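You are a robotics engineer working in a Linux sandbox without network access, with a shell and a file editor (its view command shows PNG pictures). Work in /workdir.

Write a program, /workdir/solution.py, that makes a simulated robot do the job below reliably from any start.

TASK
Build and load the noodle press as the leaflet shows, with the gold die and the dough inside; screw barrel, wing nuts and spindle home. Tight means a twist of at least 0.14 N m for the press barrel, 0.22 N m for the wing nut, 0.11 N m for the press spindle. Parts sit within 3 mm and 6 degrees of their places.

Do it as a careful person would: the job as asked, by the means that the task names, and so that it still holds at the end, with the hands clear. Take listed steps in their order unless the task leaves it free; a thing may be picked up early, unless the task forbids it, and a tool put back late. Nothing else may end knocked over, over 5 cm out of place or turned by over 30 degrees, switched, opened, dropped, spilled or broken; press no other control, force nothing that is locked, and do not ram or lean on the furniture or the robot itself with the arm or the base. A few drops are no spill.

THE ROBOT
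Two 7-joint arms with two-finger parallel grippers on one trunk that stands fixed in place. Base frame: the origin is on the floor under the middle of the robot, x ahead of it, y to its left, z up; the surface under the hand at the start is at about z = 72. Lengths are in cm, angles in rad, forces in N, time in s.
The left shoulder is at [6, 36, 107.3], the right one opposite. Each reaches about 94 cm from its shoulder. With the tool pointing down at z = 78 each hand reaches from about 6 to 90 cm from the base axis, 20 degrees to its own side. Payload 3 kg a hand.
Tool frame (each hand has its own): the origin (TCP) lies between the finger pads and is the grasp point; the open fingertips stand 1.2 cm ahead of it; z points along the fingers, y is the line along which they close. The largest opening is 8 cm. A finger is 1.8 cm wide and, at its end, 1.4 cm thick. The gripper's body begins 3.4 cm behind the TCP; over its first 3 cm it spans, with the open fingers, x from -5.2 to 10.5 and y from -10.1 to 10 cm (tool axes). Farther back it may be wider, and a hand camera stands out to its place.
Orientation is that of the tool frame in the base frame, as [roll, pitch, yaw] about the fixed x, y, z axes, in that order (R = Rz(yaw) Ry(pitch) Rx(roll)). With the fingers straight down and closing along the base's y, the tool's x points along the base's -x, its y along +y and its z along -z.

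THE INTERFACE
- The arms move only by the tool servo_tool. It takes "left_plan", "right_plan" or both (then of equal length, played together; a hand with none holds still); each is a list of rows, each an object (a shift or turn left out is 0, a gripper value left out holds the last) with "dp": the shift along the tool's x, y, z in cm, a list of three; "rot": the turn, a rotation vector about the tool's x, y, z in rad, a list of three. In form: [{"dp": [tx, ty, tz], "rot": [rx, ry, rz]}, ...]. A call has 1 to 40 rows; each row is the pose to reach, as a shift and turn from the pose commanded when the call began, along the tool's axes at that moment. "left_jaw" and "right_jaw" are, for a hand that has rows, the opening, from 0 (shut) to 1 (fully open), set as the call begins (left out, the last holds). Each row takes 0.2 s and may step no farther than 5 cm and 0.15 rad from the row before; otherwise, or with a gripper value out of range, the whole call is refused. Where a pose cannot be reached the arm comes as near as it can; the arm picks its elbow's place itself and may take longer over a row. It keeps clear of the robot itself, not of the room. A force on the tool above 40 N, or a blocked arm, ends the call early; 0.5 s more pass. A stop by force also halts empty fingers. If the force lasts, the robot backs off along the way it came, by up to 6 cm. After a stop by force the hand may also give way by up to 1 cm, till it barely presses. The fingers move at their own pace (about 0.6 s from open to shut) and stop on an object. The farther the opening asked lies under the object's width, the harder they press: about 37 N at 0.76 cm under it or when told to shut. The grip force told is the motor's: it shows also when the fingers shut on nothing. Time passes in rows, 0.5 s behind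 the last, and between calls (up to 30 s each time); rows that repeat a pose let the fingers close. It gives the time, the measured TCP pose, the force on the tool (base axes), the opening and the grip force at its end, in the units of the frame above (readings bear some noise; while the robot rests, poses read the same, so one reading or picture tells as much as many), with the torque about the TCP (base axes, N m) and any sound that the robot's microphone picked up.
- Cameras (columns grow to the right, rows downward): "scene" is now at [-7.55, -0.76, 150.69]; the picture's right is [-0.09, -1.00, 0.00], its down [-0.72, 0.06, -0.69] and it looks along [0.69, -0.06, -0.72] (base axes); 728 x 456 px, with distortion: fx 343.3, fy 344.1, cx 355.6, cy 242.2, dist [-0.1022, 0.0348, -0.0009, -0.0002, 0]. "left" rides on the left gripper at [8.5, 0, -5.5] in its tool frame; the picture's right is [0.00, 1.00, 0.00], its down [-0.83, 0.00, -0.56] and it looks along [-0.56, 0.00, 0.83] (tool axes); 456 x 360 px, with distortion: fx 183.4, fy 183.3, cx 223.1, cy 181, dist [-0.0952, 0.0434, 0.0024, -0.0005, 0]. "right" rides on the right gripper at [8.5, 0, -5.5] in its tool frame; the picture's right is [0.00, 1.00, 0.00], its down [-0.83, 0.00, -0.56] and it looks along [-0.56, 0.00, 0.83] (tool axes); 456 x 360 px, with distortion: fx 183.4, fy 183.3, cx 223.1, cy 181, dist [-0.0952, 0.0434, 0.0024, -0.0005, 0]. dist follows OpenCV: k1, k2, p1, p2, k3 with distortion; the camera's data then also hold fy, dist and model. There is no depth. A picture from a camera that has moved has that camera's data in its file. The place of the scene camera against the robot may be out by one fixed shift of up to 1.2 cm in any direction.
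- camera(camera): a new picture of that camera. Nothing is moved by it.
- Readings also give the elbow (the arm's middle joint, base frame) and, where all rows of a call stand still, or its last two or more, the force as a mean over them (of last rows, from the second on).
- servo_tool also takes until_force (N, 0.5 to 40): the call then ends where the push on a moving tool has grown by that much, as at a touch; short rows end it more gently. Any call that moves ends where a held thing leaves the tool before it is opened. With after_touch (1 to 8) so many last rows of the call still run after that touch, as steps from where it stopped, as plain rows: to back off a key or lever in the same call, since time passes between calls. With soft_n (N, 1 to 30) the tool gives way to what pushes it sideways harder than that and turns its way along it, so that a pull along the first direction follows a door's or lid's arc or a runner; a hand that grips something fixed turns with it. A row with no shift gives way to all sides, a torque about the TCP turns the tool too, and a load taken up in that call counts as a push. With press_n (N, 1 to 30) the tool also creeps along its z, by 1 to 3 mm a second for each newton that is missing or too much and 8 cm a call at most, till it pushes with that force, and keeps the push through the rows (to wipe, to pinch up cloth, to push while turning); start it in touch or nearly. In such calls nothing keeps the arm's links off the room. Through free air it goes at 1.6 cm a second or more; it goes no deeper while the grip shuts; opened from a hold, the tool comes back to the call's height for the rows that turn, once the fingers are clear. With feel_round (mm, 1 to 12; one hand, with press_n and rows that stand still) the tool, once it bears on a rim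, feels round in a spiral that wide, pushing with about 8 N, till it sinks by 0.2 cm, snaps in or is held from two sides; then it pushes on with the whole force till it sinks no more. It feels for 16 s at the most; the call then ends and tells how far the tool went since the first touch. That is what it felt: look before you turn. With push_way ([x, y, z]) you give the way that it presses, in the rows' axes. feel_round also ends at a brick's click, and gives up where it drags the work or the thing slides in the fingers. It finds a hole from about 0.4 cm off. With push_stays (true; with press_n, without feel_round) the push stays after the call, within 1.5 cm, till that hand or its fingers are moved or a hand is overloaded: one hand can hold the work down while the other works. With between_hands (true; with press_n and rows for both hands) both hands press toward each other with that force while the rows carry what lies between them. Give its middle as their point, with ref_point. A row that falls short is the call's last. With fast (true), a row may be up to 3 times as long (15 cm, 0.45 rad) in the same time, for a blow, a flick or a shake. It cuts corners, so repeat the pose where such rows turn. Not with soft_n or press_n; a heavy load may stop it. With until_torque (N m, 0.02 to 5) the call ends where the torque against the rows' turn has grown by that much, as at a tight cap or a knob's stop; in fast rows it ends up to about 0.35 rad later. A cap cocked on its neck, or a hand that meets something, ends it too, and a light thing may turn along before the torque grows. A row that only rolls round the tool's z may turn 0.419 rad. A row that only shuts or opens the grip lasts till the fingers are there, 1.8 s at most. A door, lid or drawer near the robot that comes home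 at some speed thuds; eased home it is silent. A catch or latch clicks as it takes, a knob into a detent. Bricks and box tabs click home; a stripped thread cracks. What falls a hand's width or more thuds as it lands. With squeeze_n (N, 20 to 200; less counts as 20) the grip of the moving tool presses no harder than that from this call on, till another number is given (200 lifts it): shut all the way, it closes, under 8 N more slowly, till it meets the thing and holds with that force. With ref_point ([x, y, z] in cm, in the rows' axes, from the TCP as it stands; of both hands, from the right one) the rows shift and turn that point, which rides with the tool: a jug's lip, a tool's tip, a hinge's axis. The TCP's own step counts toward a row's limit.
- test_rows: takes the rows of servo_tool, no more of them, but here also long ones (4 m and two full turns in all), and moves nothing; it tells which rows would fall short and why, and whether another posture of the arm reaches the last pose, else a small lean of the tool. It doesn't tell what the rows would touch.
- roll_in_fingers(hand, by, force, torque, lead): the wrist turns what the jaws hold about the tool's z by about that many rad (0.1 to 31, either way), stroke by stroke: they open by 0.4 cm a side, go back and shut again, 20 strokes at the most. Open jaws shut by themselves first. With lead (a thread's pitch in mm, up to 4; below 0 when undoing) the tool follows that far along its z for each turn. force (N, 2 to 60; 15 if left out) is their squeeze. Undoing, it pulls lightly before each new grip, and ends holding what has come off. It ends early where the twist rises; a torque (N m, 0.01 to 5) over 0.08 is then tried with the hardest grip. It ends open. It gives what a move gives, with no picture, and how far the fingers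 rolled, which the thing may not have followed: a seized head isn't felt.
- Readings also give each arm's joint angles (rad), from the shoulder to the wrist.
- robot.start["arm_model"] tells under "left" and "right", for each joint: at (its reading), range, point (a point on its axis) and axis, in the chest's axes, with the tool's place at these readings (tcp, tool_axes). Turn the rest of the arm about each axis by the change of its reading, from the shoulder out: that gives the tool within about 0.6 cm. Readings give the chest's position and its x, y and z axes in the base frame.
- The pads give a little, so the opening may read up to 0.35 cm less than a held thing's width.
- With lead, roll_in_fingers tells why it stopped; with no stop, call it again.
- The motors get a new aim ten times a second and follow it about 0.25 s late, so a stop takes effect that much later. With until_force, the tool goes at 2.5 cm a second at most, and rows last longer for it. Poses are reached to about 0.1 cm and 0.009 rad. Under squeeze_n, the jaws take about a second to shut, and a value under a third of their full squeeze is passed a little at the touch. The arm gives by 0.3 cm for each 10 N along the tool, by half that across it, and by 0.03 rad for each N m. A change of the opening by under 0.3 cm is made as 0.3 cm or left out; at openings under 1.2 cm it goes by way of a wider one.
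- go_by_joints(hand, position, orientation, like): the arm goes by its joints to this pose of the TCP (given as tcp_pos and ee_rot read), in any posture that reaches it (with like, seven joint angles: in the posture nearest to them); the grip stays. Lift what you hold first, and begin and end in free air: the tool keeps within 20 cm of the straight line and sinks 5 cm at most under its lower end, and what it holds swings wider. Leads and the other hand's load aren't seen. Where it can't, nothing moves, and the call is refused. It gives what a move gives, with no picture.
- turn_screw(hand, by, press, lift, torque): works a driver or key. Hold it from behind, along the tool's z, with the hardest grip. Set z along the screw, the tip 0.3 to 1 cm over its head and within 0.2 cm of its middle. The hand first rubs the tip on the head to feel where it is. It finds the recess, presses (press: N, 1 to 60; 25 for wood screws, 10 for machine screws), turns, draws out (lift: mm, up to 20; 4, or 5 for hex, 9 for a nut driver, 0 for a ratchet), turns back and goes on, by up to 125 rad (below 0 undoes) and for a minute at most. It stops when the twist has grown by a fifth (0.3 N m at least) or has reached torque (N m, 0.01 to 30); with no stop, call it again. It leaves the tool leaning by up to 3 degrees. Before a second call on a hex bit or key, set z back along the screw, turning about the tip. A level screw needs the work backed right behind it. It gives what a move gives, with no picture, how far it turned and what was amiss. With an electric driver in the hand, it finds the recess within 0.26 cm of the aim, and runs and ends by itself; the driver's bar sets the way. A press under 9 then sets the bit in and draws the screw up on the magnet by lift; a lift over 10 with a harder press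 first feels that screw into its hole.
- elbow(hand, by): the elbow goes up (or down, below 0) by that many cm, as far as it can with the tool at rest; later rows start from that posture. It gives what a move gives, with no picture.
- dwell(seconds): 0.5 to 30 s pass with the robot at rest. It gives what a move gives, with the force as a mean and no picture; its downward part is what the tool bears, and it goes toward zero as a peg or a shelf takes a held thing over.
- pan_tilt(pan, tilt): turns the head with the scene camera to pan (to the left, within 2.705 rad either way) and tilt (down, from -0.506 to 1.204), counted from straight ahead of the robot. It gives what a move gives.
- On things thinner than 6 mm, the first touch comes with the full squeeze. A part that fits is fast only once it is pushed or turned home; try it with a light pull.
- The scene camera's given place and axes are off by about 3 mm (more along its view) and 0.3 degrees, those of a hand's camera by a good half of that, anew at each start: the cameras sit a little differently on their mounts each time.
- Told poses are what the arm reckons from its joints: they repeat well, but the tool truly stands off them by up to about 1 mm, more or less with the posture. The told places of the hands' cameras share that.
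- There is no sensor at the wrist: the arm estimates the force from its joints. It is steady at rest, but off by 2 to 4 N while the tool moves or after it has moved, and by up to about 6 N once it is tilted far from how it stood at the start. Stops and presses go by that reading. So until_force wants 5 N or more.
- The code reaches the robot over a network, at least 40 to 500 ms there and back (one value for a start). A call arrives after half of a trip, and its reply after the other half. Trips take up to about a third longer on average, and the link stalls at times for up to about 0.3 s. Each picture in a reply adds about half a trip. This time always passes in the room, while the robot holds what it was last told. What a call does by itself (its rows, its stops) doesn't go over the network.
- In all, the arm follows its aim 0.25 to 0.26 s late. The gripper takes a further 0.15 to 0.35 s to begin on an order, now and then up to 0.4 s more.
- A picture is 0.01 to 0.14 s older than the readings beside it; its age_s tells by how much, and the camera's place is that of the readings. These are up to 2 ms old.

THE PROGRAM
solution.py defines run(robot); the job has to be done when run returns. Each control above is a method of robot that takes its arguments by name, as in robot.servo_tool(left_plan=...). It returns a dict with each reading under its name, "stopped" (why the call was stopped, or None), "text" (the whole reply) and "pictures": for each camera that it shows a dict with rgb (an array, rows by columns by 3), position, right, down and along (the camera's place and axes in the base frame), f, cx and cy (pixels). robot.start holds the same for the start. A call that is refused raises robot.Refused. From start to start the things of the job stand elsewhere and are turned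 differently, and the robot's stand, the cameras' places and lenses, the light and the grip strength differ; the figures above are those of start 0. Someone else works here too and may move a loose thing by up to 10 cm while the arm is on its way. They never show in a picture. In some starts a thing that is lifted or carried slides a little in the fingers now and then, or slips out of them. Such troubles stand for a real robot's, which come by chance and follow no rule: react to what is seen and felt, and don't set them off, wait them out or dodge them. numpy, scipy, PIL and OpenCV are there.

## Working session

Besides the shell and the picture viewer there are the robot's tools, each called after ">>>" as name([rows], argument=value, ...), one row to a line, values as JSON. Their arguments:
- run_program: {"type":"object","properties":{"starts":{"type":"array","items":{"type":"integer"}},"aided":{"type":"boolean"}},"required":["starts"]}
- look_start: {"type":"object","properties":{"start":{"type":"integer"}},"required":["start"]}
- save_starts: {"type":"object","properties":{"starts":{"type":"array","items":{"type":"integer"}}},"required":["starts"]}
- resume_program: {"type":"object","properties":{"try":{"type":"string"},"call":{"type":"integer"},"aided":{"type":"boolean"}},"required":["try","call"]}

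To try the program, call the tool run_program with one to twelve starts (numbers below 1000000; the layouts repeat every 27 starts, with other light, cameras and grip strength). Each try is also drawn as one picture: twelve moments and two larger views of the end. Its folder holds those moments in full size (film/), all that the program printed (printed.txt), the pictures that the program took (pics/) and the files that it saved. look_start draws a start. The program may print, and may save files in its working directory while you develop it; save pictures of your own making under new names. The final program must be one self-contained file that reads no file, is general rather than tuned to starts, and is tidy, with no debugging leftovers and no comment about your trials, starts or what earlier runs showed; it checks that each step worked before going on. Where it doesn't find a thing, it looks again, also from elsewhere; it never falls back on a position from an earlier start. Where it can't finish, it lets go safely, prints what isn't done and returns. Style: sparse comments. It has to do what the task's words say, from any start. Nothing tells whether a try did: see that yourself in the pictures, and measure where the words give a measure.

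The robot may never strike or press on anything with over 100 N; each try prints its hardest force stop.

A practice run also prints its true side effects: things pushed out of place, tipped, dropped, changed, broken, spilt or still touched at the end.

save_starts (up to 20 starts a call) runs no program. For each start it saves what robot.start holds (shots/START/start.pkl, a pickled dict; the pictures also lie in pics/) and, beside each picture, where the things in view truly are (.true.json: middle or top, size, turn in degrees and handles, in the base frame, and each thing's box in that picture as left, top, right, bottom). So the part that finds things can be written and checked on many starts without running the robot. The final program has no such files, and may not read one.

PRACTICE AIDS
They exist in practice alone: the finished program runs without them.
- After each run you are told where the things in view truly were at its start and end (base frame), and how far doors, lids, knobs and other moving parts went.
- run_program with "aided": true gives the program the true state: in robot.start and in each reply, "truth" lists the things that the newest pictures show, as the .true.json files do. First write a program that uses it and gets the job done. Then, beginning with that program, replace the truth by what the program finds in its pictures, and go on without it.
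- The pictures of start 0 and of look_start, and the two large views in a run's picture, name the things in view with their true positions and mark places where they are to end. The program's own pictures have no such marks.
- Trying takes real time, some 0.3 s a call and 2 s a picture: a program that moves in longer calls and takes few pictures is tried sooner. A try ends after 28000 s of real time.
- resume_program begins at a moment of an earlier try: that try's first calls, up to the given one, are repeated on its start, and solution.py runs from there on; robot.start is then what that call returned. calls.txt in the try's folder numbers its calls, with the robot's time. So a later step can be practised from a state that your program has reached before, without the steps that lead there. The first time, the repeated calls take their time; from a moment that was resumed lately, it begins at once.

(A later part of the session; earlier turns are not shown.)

```bash
cd /workdir && wc -l src/*.py && cat tmp/mkdev.sh && cat tmp/dryall.sh && cat src/75_handling.py
```

```text
    95 src/10_geometry.py
   146 src/20_shapes.py
    54 src/30_body.py
   443 src/40_planning.py
   192 src/50_view.py
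   232 src/55_find.py
   242 src/60_hand.py
   269 src/70_cell.py
   351 src/75_handling.py
   245 src/80_steps.py
  2269 total
cd /workdir; cat src/[0-8]*.py tmp/dev.py $1 > solution.py; python3 -m pyflakes solution.py 2>/dev/null; python3 -c "import ast;ast.parse(open('solution.py').read())"
cd /workdir; export OMP_NUM_THREADS=1 OPENBLAS_NUM_THREADS=1
python3 tmp/dry.py 0 2 4 6 8 10 12 14 16 18 20 22 24 26 > tmp/p1.txt 2>&1 &
python3 tmp/dry.py 1 3 5 7 9 11 13 15 17 19 21 23 25 > tmp/p2.txt 2>&1; wait
# ---------------------------------------------------------------- taking and putting down

LIGHT_GRIP, FIRM_GRIP, FULL_GRIP = 20, 28, 200
AWKWARD = 16
DOUGH_WIDEST, LEAST_STEP = 2.95, 0.22
# Heights above the seat: where the part first meets it, under which the part counts as in, and how deep it is led.
# feel: how wide to feel round where it catches, in mm
Descent = namedtuple('Descent', 'rim entered deepest feel')


def adapted(move, before, part):
    """The move for the part as it really lies, or None if it has to be planned again."""
    axis = 2 if part.kind in ROUND else slice(0, 3)
    choices = before @ spin(np.array([0, np.pi]))
    before = min(choices, key=lambda T: np.abs(T[:3, axis] - part.T[:3, axis]).max())
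    if move.grasp.cost > 9 or np.abs(before[:3, axis] - part.T[:3, axis]).max() > 0.06 or norm(before[:3, 3] - part.p) > 0.5:
        return None
    change = rotvec(part.T @ inv(before)) * Z if part.kind not in ROUND else swing(before[:3, 2], part.T[:3, 2]) * Z
    return move._replace(grasp=move.grasp._replace(T=pose(part.p, turn(change)) @ pose(-before[:3, 3]) @ move.grasp.T))


def take(cell, part, plan, depth=0):
    """Plans a move, checks it from near by and lifts the part. Returns the move, or None if nothing was lifted."""
    move = plan(cell.obstacles(part))
    if clear_way(cell, part, plan, move, depth):
        return None
    for attempt in range(4):
        before, seen_from = part.T, move.grasp
        part.tried_grasps.append(seen_from.T)  # stays on the list if the arm is stopped on its way there
        is_there = cell.inspect(part, seen_from)
        part.tried_grasps.pop()
        if not is_there:
            return None
        move = adapted(move, before, part) or plan(cell.obstacles(part))
        if move is None:
            return None
        if attempt or move.grasp.hand == seen_from.hand:
            note('move', part.kind, move.cost, part, move.grasp.hand, move.grasp.hold, move.place is not None and move.place[:3, 3])
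            grip(cell, part, move.grasp)
            return move


def pinch_dough(hand):
    """Closes till the fingers just bear on the dough. They overshoot a short step, so the opening asked never lies far
    under its width, which would dent it."""
    clear = DOUGH_WIDEST
    for attempt in range(12):
        hand.set_jaw(3.7 + 0.03 * (attempt % 4), squeeze_n=FULL_GRIP)
        hand.set_jaw(clear + 0.17 + 0.02 * (attempt % 3))
        if hand.opening - LEAST_STEP < clear - 0.07:
            continue
        hand.set_jaw(hand.opening - LEAST_STEP)
        forces = [hand.reading('grasp_force')]
        for _ in range(2):
            hand.wait()
            forces.append(hand.reading('grasp_force'))
        note('pinch', 'dough', clear, None, hand.opening, *forces)
        if np.mean(forces) > 0.55:
            return
        clear = min(clear, hand.opening + 0.07)
    raise Trouble('the fingers did not feel the dough')


def grip(cell, part, grasp):
    hand = cell.hands[grasp.hand]
    part.tried_grasps.append(grasp.T)
    hand.go(shifted(grasp.T, 5 * Z), grasp.opening)
    for force in (6, 8, 10):
        touched = hand.touch_down(grasp.T, force, 0.45)
        if hand.p[2] < grasp.T[2, 3] + 0.4:
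            break
    else:
        raise Trouble(f'the fingers did not get down beside the {part.kind}')
    if touched and tip_room(grasp.T, grasp.opening, grasp.hold.width, cell.obstacles()) < 0.3:
        hand.rise(0.1)
    if part.kind == 'dough':
        pinch_dough(hand)
    else:
        hand.set_jaw(0, squeeze_n=LIGHT_GRIP if part.kind == 'cup' else FULL_GRIP)
    note('grip', part.kind, hand.opening, None, hand.reading('grasp_force'), hand.p - grasp.T[:3, 3])
    if abs(hand.opening - grasp.hold.width) > 0.6:
        hand.set_jaw(max(grasp.opening, hand.opening + 0.5))
        raise Trouble(f'the fingers did not close on the {part.kind} as planned')
    in_hand = inv(hand.T) @ grasp.T @ grasp.in_hand
    in_hand[1, 3] = grasp.in_hand[1, 3]
    if part.p[2] > 80 and 'force' in (hand.line(shifted(hand.T, 0.6 * Z), 0.15, until_force=14) or ''):
        hand.set_jaw(grasp.opening)
        raise Trouble(f'the {part.kind} does not come off')
    hand.load, hand.grasp = Thing(part.kind, in_hand), grasp
    cell.loose.remove(part)
    hand.line(shifted(hand.T, (4.5 if part.kind == 'dough' else 3) * Z), 1.5)
    hand.check_hold()
    if part.kind == 'dough' and not still_holds(cell, hand):
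        raise Trouble('the dough slipped out of the fingers')


def still_holds(cell, hand):
    return hand.feels_load() and (hand.load.kind != 'dough' or cell.follow_load(hand, hand.look()))


def release(hand, opening):
    """Lets go, withdraws upward and returns the part as it was left."""
    part = hand.held
    hand.set_jaw(opening)
    hand.load = None
    hand.rise(5)
    return part


def put_down(cell, hand, place):
    kind, resting = hand.load.kind, place @ hand.grasp.in_hand
    if kind == 'spindle' and resting[2, 2] > 0.9:
        return stand_in_block(cell, hand, resting)
    place = shifted(place, max(0, resting[2, 3] - (place @ hand.load.T)[2, 3]) * Z * (kind == 'dough'))
    hand.go(shifted(place, 2 * Z))
    for force in (5.5, 7.5):
        hand.touch_down(shifted(place, (0 if kind == 'dough' else -0.3) * Z), force, 0.3)
        if hand.p[2] < place[2, 3] + 0.3:
            break
    part = laid_flat(release(hand, hand.grasp.opening), cell.obstacles())
    part.T[2, 3] -= footing(part, cell.obstacles()) * (kind in BARS)
    cell.loose.append(part)
    return part


def upright_at(T, p):
    return pose(p, turn(swing(T[:3, 2], Z)) @ T[:3, :3])


def stand_in_block(cell, hand, resting):
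    block = cell.known('block')
    for _ in range(3):
        hand.go(shifted(upright_at(resting, block.p + 3.3 * Z) @ inv(hand.load.T), 4.6 * Z))
        view = hand.look()
        cell.follow_load(hand, view)
        result = fit(block, [view], [*cell.obstacles(block), hand.held], [0.2, 0.2, 0.06, 0, 0, 0.01])
        note('block', 'block', result.share, result.thing, result.sight)
        block.T[:2, 3] = result.thing.p[:2]
        seat = upright_at(resting, block.p + 3.3 * Z)
        if lower(hand, seat, Descent(2.6, 1.6, 0.0, 7)):
            release(hand, hand.grasp.opening)
            cell.loose.append(Thing('spindle', seat))
            return cell.loose[-1]
    raise Trouble('the spindle did not go into its block')


def lower(hand, seat, descent):
    """Lowers the held part into its seat, feeling round where it catches. True if it went in."""
    goal = seat @ inv(hand.load.T)
    hand.settle(shifted(goal, (descent.rim + 0.4) * Z))
    for attempt in range(4):
        hand.touch_down(shifted(goal, descent.deepest * Z), 6 + attempt, 0.2 if hand.p[2] - goal[2, 3] < 4 else 0.4)
        hand.check_hold()
        note('lower', hand.load.kind, hand.p[2] - goal[2, 3], hand.held, hand.reading('contact_force'))
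        if hand.p[2] - goal[2, 3] < descent.entered:
            return True
        if descent.feel:
            found = hand.feel_round(descent.feel)
            hand.check_hold()
            note('felt', hand.load.kind, hand.p[2] - goal[2, 3], hand.held, hand.p - goal[:3, 3], hand.reading('contact_force'))
            if not found and attempt:
                break
            if found and hand.p[2] - goal[2, 3] < descent.entered + 0.25:
                return True
            goal[:2, 3] = hand.p[:2] if found else goal[:2, 3]
    return False


def bring(cell, kind, stud):
    """Gets a part into a hand, held so that it can be seated."""
    part, moves = None, 0
    for _ in range(12):
        targets = seats(kind, cell.stand, stud)
        if part not in cell.loose:
            part = nearest_loose(cell, kind, targets[0, :3, 3])
        if not cell.settled:
            move_aside(cell, part)
            prepare(cell, False)
            continue
        hands = seating_hands(kind, targets, cell.obstacles(part))
        move = take(cell, part, lambda world: plan_step(part, world, hands, targets, leeway=10 * moves))
        if move and move.place is None:
            return cell.hands[move.grasp.hand]
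        if move:
            part, moves = put_down(cell, cell.hands[move.grasp.hand], move.place), moves + 1
    raise Trouble(f'the {kind} could not be taken the right way')


def nearest_loose(cell, kind, point):
    if not any(t.kind == kind for t in cell.loose):
        cell.mirages = []
        cell.survey()
    if not any(t.kind == kind for t in cell.loose):
        raise Trouble(f'the {kind} was not found')
    return min((t for t in cell.loose if t.kind == kind), key=lambda t: norm(t.p - point))


def ease(part, world):
    """The cost of the best grasp there is."""
    return min([g.cost for g in any_grasps(part, world)[:1]] + [99])


def move_aside(cell, part, keep_free=(), depth=0):
    """Puts the part down where it is easy to take once the press is built."""
    stand = building_site(cell)
    future = [stand, *finished_press(stand), *keep_free]
    stud = np.sign((inv(stand.T) @ part.T)[0, 3]) * POST * (part.kind == 'nut')
    hands = seating_hands(part.kind, seats(part.kind, stand, stud), cell.fixed + [stand])
    for _ in range(9):
        move = take(cell, part, lambda world: plan_step(part, world, hands, None, future), depth)
        if move:
            put_down(cell, cell.hands[move.grasp.hand], move.place)
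        if move or part not in cell.loose:
            return
    raise Trouble(f'the {part.kind} could not be moved aside')


def lies_on(upper, part):
    hull = carry(part.T, part.shape.hull)
    above = np.c_[hull[hull[:, 2] > part.p[2]] + 0.7 * Z, np.zeros((hull[:, 2] > part.p[2]).sum())]
    return upper.p[2] > part.p[2] and clearance(above[None], [upper])[0] < 0


def clear_way(cell, part, plan, move, depth):
    """Moves what hinders the plan for the part: another part or the stand. True if it did so."""
    others = [t for t in cell.loose if t is not part and t.kind != 'ribbon die'] if depth < 2 else []
    keep_free = [Thing('elbow room', pose(part.p))]
    for other in others:
        if lies_on(other, part):
            move_aside(cell, other, keep_free, depth + 1)
            return True
    if move and move.grasp.cost < AWKWARD + 6 * (part.kind == 'nut'):
        return False
    posts_free = all(t.kind != 'yoke' for t in cell.built) and all(t.p[2] < 78 for t in cell.loose)
    if posts_free and depth < 2 and ease(part, cell.fixed + cell.press) >= AWKWARD + 12 * bool(cell.built) and make_room(cell, part, depth):
        return True
    near = [t for t in others if not move or norm(t.p - part.p) < t.shape.radius + part.shape.radius + 8]
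    plans = [(plan(cell.obstacles(part, other)), other) for other in near]
    freed, other = min((p for p in plans if p[0]), key=lambda p: p[0].cost + 5 * (p[1].kind in BARS), default=(None, None))
    if freed and (not move or freed.grasp.cost < move.grasp.cost - 8):
        if freed.place is not None:
            resting = freed.place @ freed.grasp.in_hand
            keep_free += [Thing(part.kind, resting), Thing('elbow room', pose(resting[:3, 3]))]
        move_aside(cell, other, keep_free, depth + 1)
        return True
    if move:
        return False
    part.confirmed = not part.confirmed
    if part.confirmed:
        cell.confirm(part)
    elif not (part.kind in BARS and drag_nearer(cell, part)):
        raise Trouble(f'there is no way to take the {part.kind}')
    return True


def drag_nearer(cell, bar):
    plan = plan_drag(bar, cell.obstacles(bar))
    if plan is None:
        return False
    hand, path = cell.hands[plan[0]], plan[1]
    hand.go(shifted(path[0], 4 * Z), 0)
    thing, score = cell.locate(bar, [hand.look()], 2.5)
    note('drag', bar.kind, score, thing)
    if score >= LEAST_SCORE[bar.kind]:
        holes = [min(carry(t.T, np.array([[-POST, 0, 0.55], [POST, 0, 0.55]])), key=lambda p: norm(p - path[0, :3, 3])) for t in (bar, thing)]
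        path = shifted(path, holes[1] - holes[0])
        hand.settle(shifted(path[0], 2 * Z), 0.1)
        hand.touch_down(shifted(path[0], -0.7 * Z), 6, 0.2)
        note('hook', bar.kind, hand.p[2] - path[0, 2, 3], None, hand.reading('contact_force'))
        for step in np.diff(path[:, :3, 3], axis=0):
            hand.line(shifted(hand.T, step), 0.5, press_n=7, push_way=list(map(float, -hand.T[2, :3])))
            note('hooked', bar.kind, hand.p[2] - path[0, 2, 3], None, hand.p, hand.reading('contact_force'))
        hand.rise(5)
    cell.loose.remove(bar)
    if not cell.search_near(bar.kind, hand.p, 15):
        cell.survey()
    return True


def make_room(cell, part=None, depth=0):
    """Slides the stand to a better place, or first moves a part that is in its way. True if it did either."""
    move, in_the_way = plan_shift(cell.press, cell.home, cell.obstacles(), part, depth < 2) or (None, [])
    if in_the_way:
        move_aside(cell, in_the_way[0], [Thing('stand', T) for T in move.place[6::6]], depth + 1)
    elif move:
        shift_stand(cell, move)
    return move is not None


def shift_stand(cell, move):
    grasp = move.grasp
    hand = cell.hands[grasp.hand]
    hand.go(shifted(grasp.T, 6 * Z), grasp.opening)
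    cell.follow_stand([hand.look()])
    start = cell.stand.T @ inv(grasp.in_hand)
    hand.settle(shifted(start, 5 * Z), 0.1)
    for force in (8, 10):
        hand.touch_down(start, force, 0.45)
        if hand.p[2] < start[2, 3] + 0.5:
            break
    else:
        raise Trouble('the fingers did not get down beside the post')
    hand.set_jaw(0, squeeze_n=FULL_GRIP)
    was_propped, way = is_propped(cell.stand.T), start @ inv(grasp.T) @ move.place
    way = way[np.r_[[0] * 4, 0:len(way), [-1] * 5]]
    raised = np.minimum(np.r_[1:len(way) + 1], np.r_[len(way) - 1:-1:-1]).clip(0, 5) / 5
    rows = shifted(tipped(way, np.sign(inv(grasp.in_hand)[0, 3]), 0.09 * raised), np.outer(0.4 * raised, Z)) @ inv(grasp.in_hand)
    if hand.opening > 0.9:
        hand.play(np.concatenate([hand.between(rows[0], 0.5, 0.04), rows[1:]]))
    note('shift', 'stand', hand.opening, None, hand.reading('contact_force'), hand.p - rows[-1, :3, 3], rows[-1, :3, 3] - start[:3, 3])
    cell.put_stand(levelled(way[norm(rows[:, :3, 3] - hand.p).argmin()], cell.home))
    cell.settled = False
    if hand.opening > 0.5:
        hand.set_jaw(grasp.opening + 1)
    hand.rise(6)
    if not cell.follow_stand(cell.look_at(cell.stand.p + 6 * Z, 2, [hand.name]), slack=1.5):
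        raise Lost('the stand is not where it was slid')
    if was_propped or is_propped(cell.stand.T):
        raise Lost('the stand came down on something')


def is_astray(cell):
    return displacement(cell.stand.T, cell.home) > 1.07


def building_site(cell):
    return Thing('stand', cell.home if is_astray(cell) else cell.stand.T)


def shut_in(cell, part):
    """Whether the part would be hard to take once the press is built."""
    stand = building_site(cell)
    if part.kind == 'ribbon die' or clearance(np.r_[part.p, part.shape.radius + 10][None], [stand]) >= 3:
        return False
    press = finished_press(stand) * (part.kind not in ('cup', 'bridge'))
    return ease(part, [*cell.fixed, stand, *press]) > max(AWKWARD - 4, ease(part, cell.fixed) + 6)


def prepare(cell, fetching):
    """Fetches the parts that the built press would shut in, and brings the stand into reach of the hands."""
    if not cell.stand:
        cell.survey()
    for _ in range(16):
        part = next((t for t in cell.loose if fetching and shut_in(cell, t)), None)
        if part:
            move_aside(cell, part)
        elif stand_strain(cell.stand) < 3 and not is_astray(cell) or not make_room(cell):
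            break
    cell.settled = True
```

```bash
cd /workdir && cat src/10_geometry.py src/20_shapes.py src/30_body.py
```

```text
"""Builds and loads the noodle press. Lengths in cm, angles in rad, poses as 4 x 4 matrices in the base frame."""
import itertools
from collections import namedtuple
from functools import cached_property

import cv2
import numpy as np
from scipy.spatial.transform import Rotation

X, Y, Z = np.eye(3)
DOWN = np.diag([-1.0, 1.0, -1.0])
TABLE, TABLE_EDGE = 72.0, 54.0


class Trouble(Exception):
    """A step did not work this time."""


class Lost(Trouble):
    """Things are not where they were thought to be."""


# ---------------------------------------------------------------- geometry

def turn(vector):
    vector = np.asarray(vector, float)
    return Rotation.from_rotvec(vector.reshape(-1, 3)).as_matrix().reshape(vector.shape[:-1] + (3, 3))


def rotvec(R):
    return Rotation.from_matrix(R[..., :3, :3]).as_rotvec()


def pose(p=(0, 0, 0), R=np.eye(3)):
    p, R = np.asarray(p, float), np.asarray(R, float)
    T = np.zeros(np.broadcast_shapes(p.shape[:-1], R.shape[:-2]) + (4, 4))
    T[..., :3, :3], T[..., :3, 3], T[..., 3, 3] = R, p, 1
    return T


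def inv(T):
    return np.linalg.inv(T)


def carry(T, points):
    return points @ np.swapaxes(T[..., :3, :3], -1, -2) + T[..., None, :3, 3]


def shifted(T, by):
    return pose(T[..., :3, 3] + by, T[..., :3, :3])


def spin(angle):
    return pose(R=turn(np.multiply.outer(angle, Z)))


def dot(a, b):
    return np.sum(a * b, -1)


def norm(v):
    return np.linalg.norm(v, axis=-1)


def unit(v):
    return v / np.maximum(norm(v), 1e-9)[..., None]


def across(v, axis):
    return v - dot(v, axis)[..., None] * axis


def level(angle):
    return np.stack([np.cos(angle), np.sin(angle), np.zeros_like(angle, float)], -1)


def wrap(angle, period=2 * np.pi):
    return (angle + period / 2) % period - period / 2


def swing(a, b):
    """Rotation vector of the shortest turn from direction a to direction b."""
    axis = np.cross(a, b)
    axis = np.where(norm(axis)[..., None] > 1e-6, axis, np.cross(a, [0.6, 0.8, 0]))
    return unit(axis) * np.arccos(np.clip(dot(a, b), -1, 1))[..., None]


def heading(T):
    return np.arctan2(T[..., 1, 0], T[..., 0, 0])


def tool(p, yaw, lean=(0, 0, 0)):
    return pose(p, turn(lean) @ turn(np.multiply.outer(yaw, Z)) @ DOWN)


# ---------------------------------------------------------------- shapes of the kit

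class Solid:
    """A convex prism along its frame's z; a round one may taper."""

    def __init__(self, outline, z0, z1, frame=pose(), taper=1.0, is_round=False):
        outline = np.asarray(outline, float)
        low = np.c_[outline * taper, np.full(len(outline), z0)]
        high = np.c_[outline, np.full(len(outline), z1)]
        sides = unit(np.cross(np.roll(high, -1, 0) - high, high - low))
        edges = []
        for i in range(len(outline)):
            j = (i + 1) % len(outline)
            edges += [(high[i], high[j], sides[i], Z, True), (low[i], low[j], sides[i], -Z, True),
                      (low[j], high[j], sides[i], sides[j], not is_round)]
        self.edges = [(*carry(frame, np.array(e[:2])), frame[:3, :3] @ e[2], frame[:3, :3] @ e[3], e[4]) for e in edges]
        self.normals = np.vstack([sides, Z, -Z]) @ frame[:3, :3].T
        self.offsets = dot(self.normals, carry(frame, np.vstack([high, high[0], low[0]])))
        self.corners = carry(frame, np.vstack([low, high]))
        lo, hi = high.min(0) - [0, 0, z1 - z0], high.max(0)
        self.to_local, self.half, self.is_round = inv(frame @ pose((lo + hi) / 2)), (hi - lo) / 2, is_round

    def inside(self, count):
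        middle = self.corners.mean(0)
        rim = (self.corners + np.multiply.outer([0, 0.25, 0.5, 0.75], np.roll(self.corners, 1, 0) - self.corners)).reshape(-1, 3)
        return middle + 0.7 * (rim[::1 + len(rim) // count] - middle)

    def distance(self, points):
        q = np.abs(carry(self.to_local, points))
        q = np.c_[np.hypot(q[:, 0], q[:, 1]), q[:, 2]] - self.half[1:] if self.is_round else q - self.half
        return norm(np.maximum(q, 0)) + np.minimum(q.max(1), 0)

    def hides(self, points, eye, grown):
        gap = points @ self.normals.T - self.offsets - grown
        rate = (eye - points) @ self.normals.T
        t = -gap / np.where(np.abs(rate) < 1e-9, 1e-9, rate)
        return np.where(rate < -1e-9, t, 0).max(1).clip(0) < np.where(rate < -1e-9, 1, t).min(1)


def ring(r, n=24):
    return r * level(np.arange(n) * 2 * np.pi / n)[:, :2]


def disc(r, z0, z1, x=0.0, r0=None):
    return Solid(ring(r * 1.005), z0, z1, pose([x, 0, 0]), (r0 or r) / r, True)


def slab(sx, sy, z0, z1, x=0.0, y=0.0):
    return Solid(np.array([[1, 1], [-1, 1], [-1, -1], [1, -1]]) * [sx / 2, sy / 2], z0, z1, pose([x, y, 0]))


def mouth(r, z, x=0.0, facing=1):
    """The edge of a hole in a flat face."""
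    points = np.c_[ring(r * 1.015, 12) + [x, 0], np.full(12, z)]
    return [(a, b, facing * Z, facing * Z, True) for a, b in zip(points, np.roll(points, -1, 0))]


class Shape:
    def __init__(self, solids, mouths=(), spacing=0.4, tinted=1):
        self.solids = solids
        rows = []
        for a, b, n1, n2, sharp in sum([s.edges for s in solids] + list(mouths), []):
            count = max(1, round(norm(b - a) / spacing))
            for k in range(count):
                rows.append([*(a + (b - a) * (k + 0.5) / count), *unit(b - a), *n1, *n2, sharp, norm(b - a) / count])
        rows = np.array(rows)
        self.points, self.tangents, self.faces1, self.faces2 = (rows[:, i:i + 3] for i in (0, 3, 6, 9))
        self.sharp, self.lengths = rows[:, 12] > 0, rows[:, 13]
        self.corners = np.vstack([s.corners for s in solids])
        self.radius = norm(self.corners).max()
        self.core = np.vstack([solid.inside(33 // tinted) for solid in solids[:tinted]])
        chosen, gap = [], np.full(len(rows), 9.0)
        while gap.max() > 1.0:
            chosen.append(self.points[gap.argmax()])
            gap = np.minimum(gap, norm(self.points - chosen[-1]))
        self.hull = np.array(chosen)


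def wing(side):
    outline = np.array([(0.7, 0.2), (1.1, 0.3), (1.9, 1.1), (1.9, 2.1), (1.2, 2.1), (0.7, 1.2)]) - [0, 1.05]
    return Solid(outline, -0.17, 0.17, spin(np.pi * (side < 0)) @ pose(R=turn(X * np.pi / 2)))


def holes(r, z0, z1, xs=(0,)):
    return [mouth(r, z, x, facing) for x in xs for z, facing in ((z0, -1), (z1, 1))]


POST = 7.0
SHAPES = {
    'board': Shape([slab(63.9, 29.9, -0.6, 0)], spacing=2),
    'rails': Shape([slab(0.96, 15.9, 0, 1.2, x) for x in (-4.5, 4.5)], spacing=1),
    'block': Shape([slab(5, 5, 0, 2.75)], [mouth(0.69, 2.75)]),
    'leaflet': Shape([slab(44, 19.3, 0, 0.5, y=9.3),
                      Solid([(22, 30), (-22, 30), (-22, 0), (22, 0)], -0.3, 0.4, pose(R=turn(X * 1.1)))], spacing=3),
    'stand': Shape([slab(19.92, 10.92, 0, 1.2), disc(2.9, 1.1, 1.2)]
                   + [disc(r, z0, z1, x) for x in (-POST, POST)
                      for r, z0, z1 in ((0.93, 1.2, 6.55), (0.64, 6.55, 15.55), (0.36, 15.55, 18.25))], spacing=0.6),
    'cup': Shape([disc(2.86, -1.85, 1.75, r0=2.5)], [mouth(2.58, 1.75)]),
    'bridge': Shape([slab(17.56, 5.78, -0.8, 0.15), disc(2.16, 0.15, 0.75)],
                    [mouth(1.85, 0.75), *holes(0.71, -0.8, 0.15, (-POST, POST))], spacing=0.6),
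    'die': Shape([disc(1.76, -0.5, 0.42)]),
    'ribbon die': Shape([disc(1.76, -0.5, 0.42)]),
    'barrel': Shape([disc(2.65, -2.9, -1.65), disc(2.04, -1.65, 2.87)], [mouth(1.77, 2.87), mouth(2.2, -2.9, facing=-1)], tinted=2),
    'dough': Shape([disc(1.43, -1.55, 1.4)]),
    'piston': Shape([disc(1.6, -1.45, -0.5), disc(0.87, -0.5, 1.38)]),
    'yoke': Shape([slab(17.54, 2.97, -0.6, 0.55)], holes(0.46, -0.6, 0.55, (-POST, POST)) + holes(0.63, -0.6, 0.55), spacing=0.6),
    'nut': Shape([disc(0.8, -1.05, 0.06), wing(1), wing(-1)], holes(0.4, -1.05, 0.06), spacing=0.3, tinted=3),
    'spindle': Shape([Solid(ring(2.24, 6)[:, ::-1] * [-1, 1], 1.58, 3.1), disc(0.52, -3.1, 1.58)]),
    'elbow room': Shape([disc(6, -2, 2)], spacing=3),
    'pads': Shape([slab(1.73, 0.92, -0.47, 1.04, y=y) for y in (-4.46, 4.46)], spacing=0.2),
    'finger': Shape([slab(1.8, 1.45, -0.5, 1.1, y=0.68),
                     Solid([(1.4, 0.1), (0.9, -0.4), (2.1, -3.5), (3.7, -3.5), (3.0, -1.5)], -0.95, 0.95, pose(R=np.array([Y, Z, X]).T))]),
}


class Thing:
    def __init__(self, kind, T):
        self.kind, self.shape, self.T = kind, SHAPES[kind], T
        self.tried_grasps, self.confirmed = [], False

    @property
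    def p(self):
        return self.T[:3, 3]

    @property
    def up(self):
        """The vertical in the thing's own axes."""
        return self.T[2, :3]


def clearance(balls, things):
    """The least gap between each set of balls (x, y, z, r) and the things."""
    flat = balls.reshape(-1, 4)
    gaps = np.full(len(flat), 3.0)
    for thing in things:
        corners = carry(thing.T, thing.shape.corners)
        near = np.flatnonzero(flat[:, 2] - flat[:, 3] < corners[:, 2].max() + 3)
        outside = np.maximum(corners.min(0) - flat[near, :3], flat[near, :3] - corners.max(0)).max(1)
        near = near[outside < flat[near, 3] + 3]
        if len(near):
            local = carry(inv(thing.T), flat[near, :3])
            for solid in thing.shape.solids:
                gaps[near] = np.minimum(gaps[near], solid.distance(local) - flat[near, 3])
    return gaps.reshape(balls.shape[:-1]).min(-1)


# ---------------------------------------------------------------- the arm's reach and bulk

SIDES = {'right': 1, 'left': -1}
UPPER_ARM, FOREARM, WRIST_OFFSET, WRIST_BACK = 32.66, 39.28, 8.8, 20.7
ROLL_RANGE = (-3.45, 1.9)
TIP = 1.25
PALM = np.array([(0, y, z, r) for y in np.linspace(-8.3, 8.3, 9) for z, r in ((-5.3, 2.0), (-8.0, 2.3))]
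                + [(x, y, -4.3, 0.9) for x in (-1, 1) for y in (-9.2, 9.2)]
                + [(-3.7, 0, -6, 2), (9.4, 0, -6.2, 1.9), (3.5, 0, -8.8, 1), (5.3, 0, -8, 1), (7.1, 0, -7.2, 1)]
                + [(0, 0, z, 4.6) for z in (-13, -16.5, -20.5, -25)] + [(0, y, -12.7, 2.6) for y in (-6.5, 6.5)])
FINGER = np.array([(x, y, z, 0.45) for x in (-0.45, 0.45) for y in (0.45, 0.95) for z in (0.8, 0.0)]
                  + [(0, 1.1, -1.2, 0.95), (0, 1.6, -2.5, 1.05)])
TIPS = np.array([(x, y, TIP, 0) for x in (-0.9, 0.9) for y in (0, 1.4)])


def paired(balls, opening):
    """Both fingers' balls at each opening."""
    one = balls + np.multiply.outer(np.asarray(opening) / 2, [0, 1, 0, 0])[..., None, :]
    return np.concatenate([one, one * [1, -1, 1, 1]], -2)


def placed(T, balls):
    centres = carry(T, balls[..., :3])
    return np.concatenate([centres, np.broadcast_to(balls[..., 3:], centres.shape[:-1] + (1,))], -1)


def posture(hand, T):
    """For tool poses: the reach to spare, the last joint's angle and the balls of wrist and forearm."""
    side = SIDES[hand]
    shoulder = np.array([6, -36 * side, 107.3])
    x, z = T[..., :3, 0], T[..., :3, 2]
    joint = T[..., :3, 3] - WRIST_BACK * z
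    back = unit(across(shoulder - joint, z))
    for settled in (False, True):
        wrist = joint + WRIST_OFFSET * back
        span, line = norm(wrist - shoulder), unit(wrist - shoulder)
        bend = np.arccos(np.clip((span ** 2 + FOREARM ** 2 - UPPER_ARM ** 2) / (2 * span * FOREARM), -1, 1)) + 0.21
        forearm = np.cos(bend)[..., None] * line - np.sin(bend)[..., None] * unit(across(Z, line))
        if not settled:
            back = -unit(across(forearm + line, z))
    in_plane = np.hypot(dot(line, back), dot(line, z))
    pitch = np.arctan2(-dot(line, back), dot(line, z)) - np.arccos(np.clip(np.cos(bend) / in_plane, -1, 1))
    roll = wrap(side * np.arctan2(dot(np.cross(back, x), z), dot(back, x)) + 0.785) - 0.785
    spare = np.minimum.reduce([UPPER_ARM + FOREARM - 0.15 - span, 10 * (pitch + 0.45),
                               10 * (roll - ROLL_RANGE[0]), 10 * (ROLL_RANGE[1] - roll)])
    inner = side * np.cross(z, back)
    links = [(wrist - b * back + i * inner - f * forearm, r) for b, i, f, r in (
        (4.4, 0, 0, 5.0), (0, 0, 0, 5.4), (0, 4, 0, 5.6), (0, 8, 0, 5.2), (0, 8.5, 6, 3.6), (0, 8.5, 11, 3.4),
        (0, 6, 17, 4.4), (0, 0, 23, 6.2), (0, 0, 31, 6.2))]
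    doubt = np.clip(0.9 / np.sin(np.abs(pitch).clip(0.15, 1.5)) - 0.9, 0, 4)  # a nearly straight wrist may swivel
    balls = np.stack([np.concatenate([c, (r + doubt)[..., None]], -1) for c, r in links], -2)
    return spare, roll, balls
```

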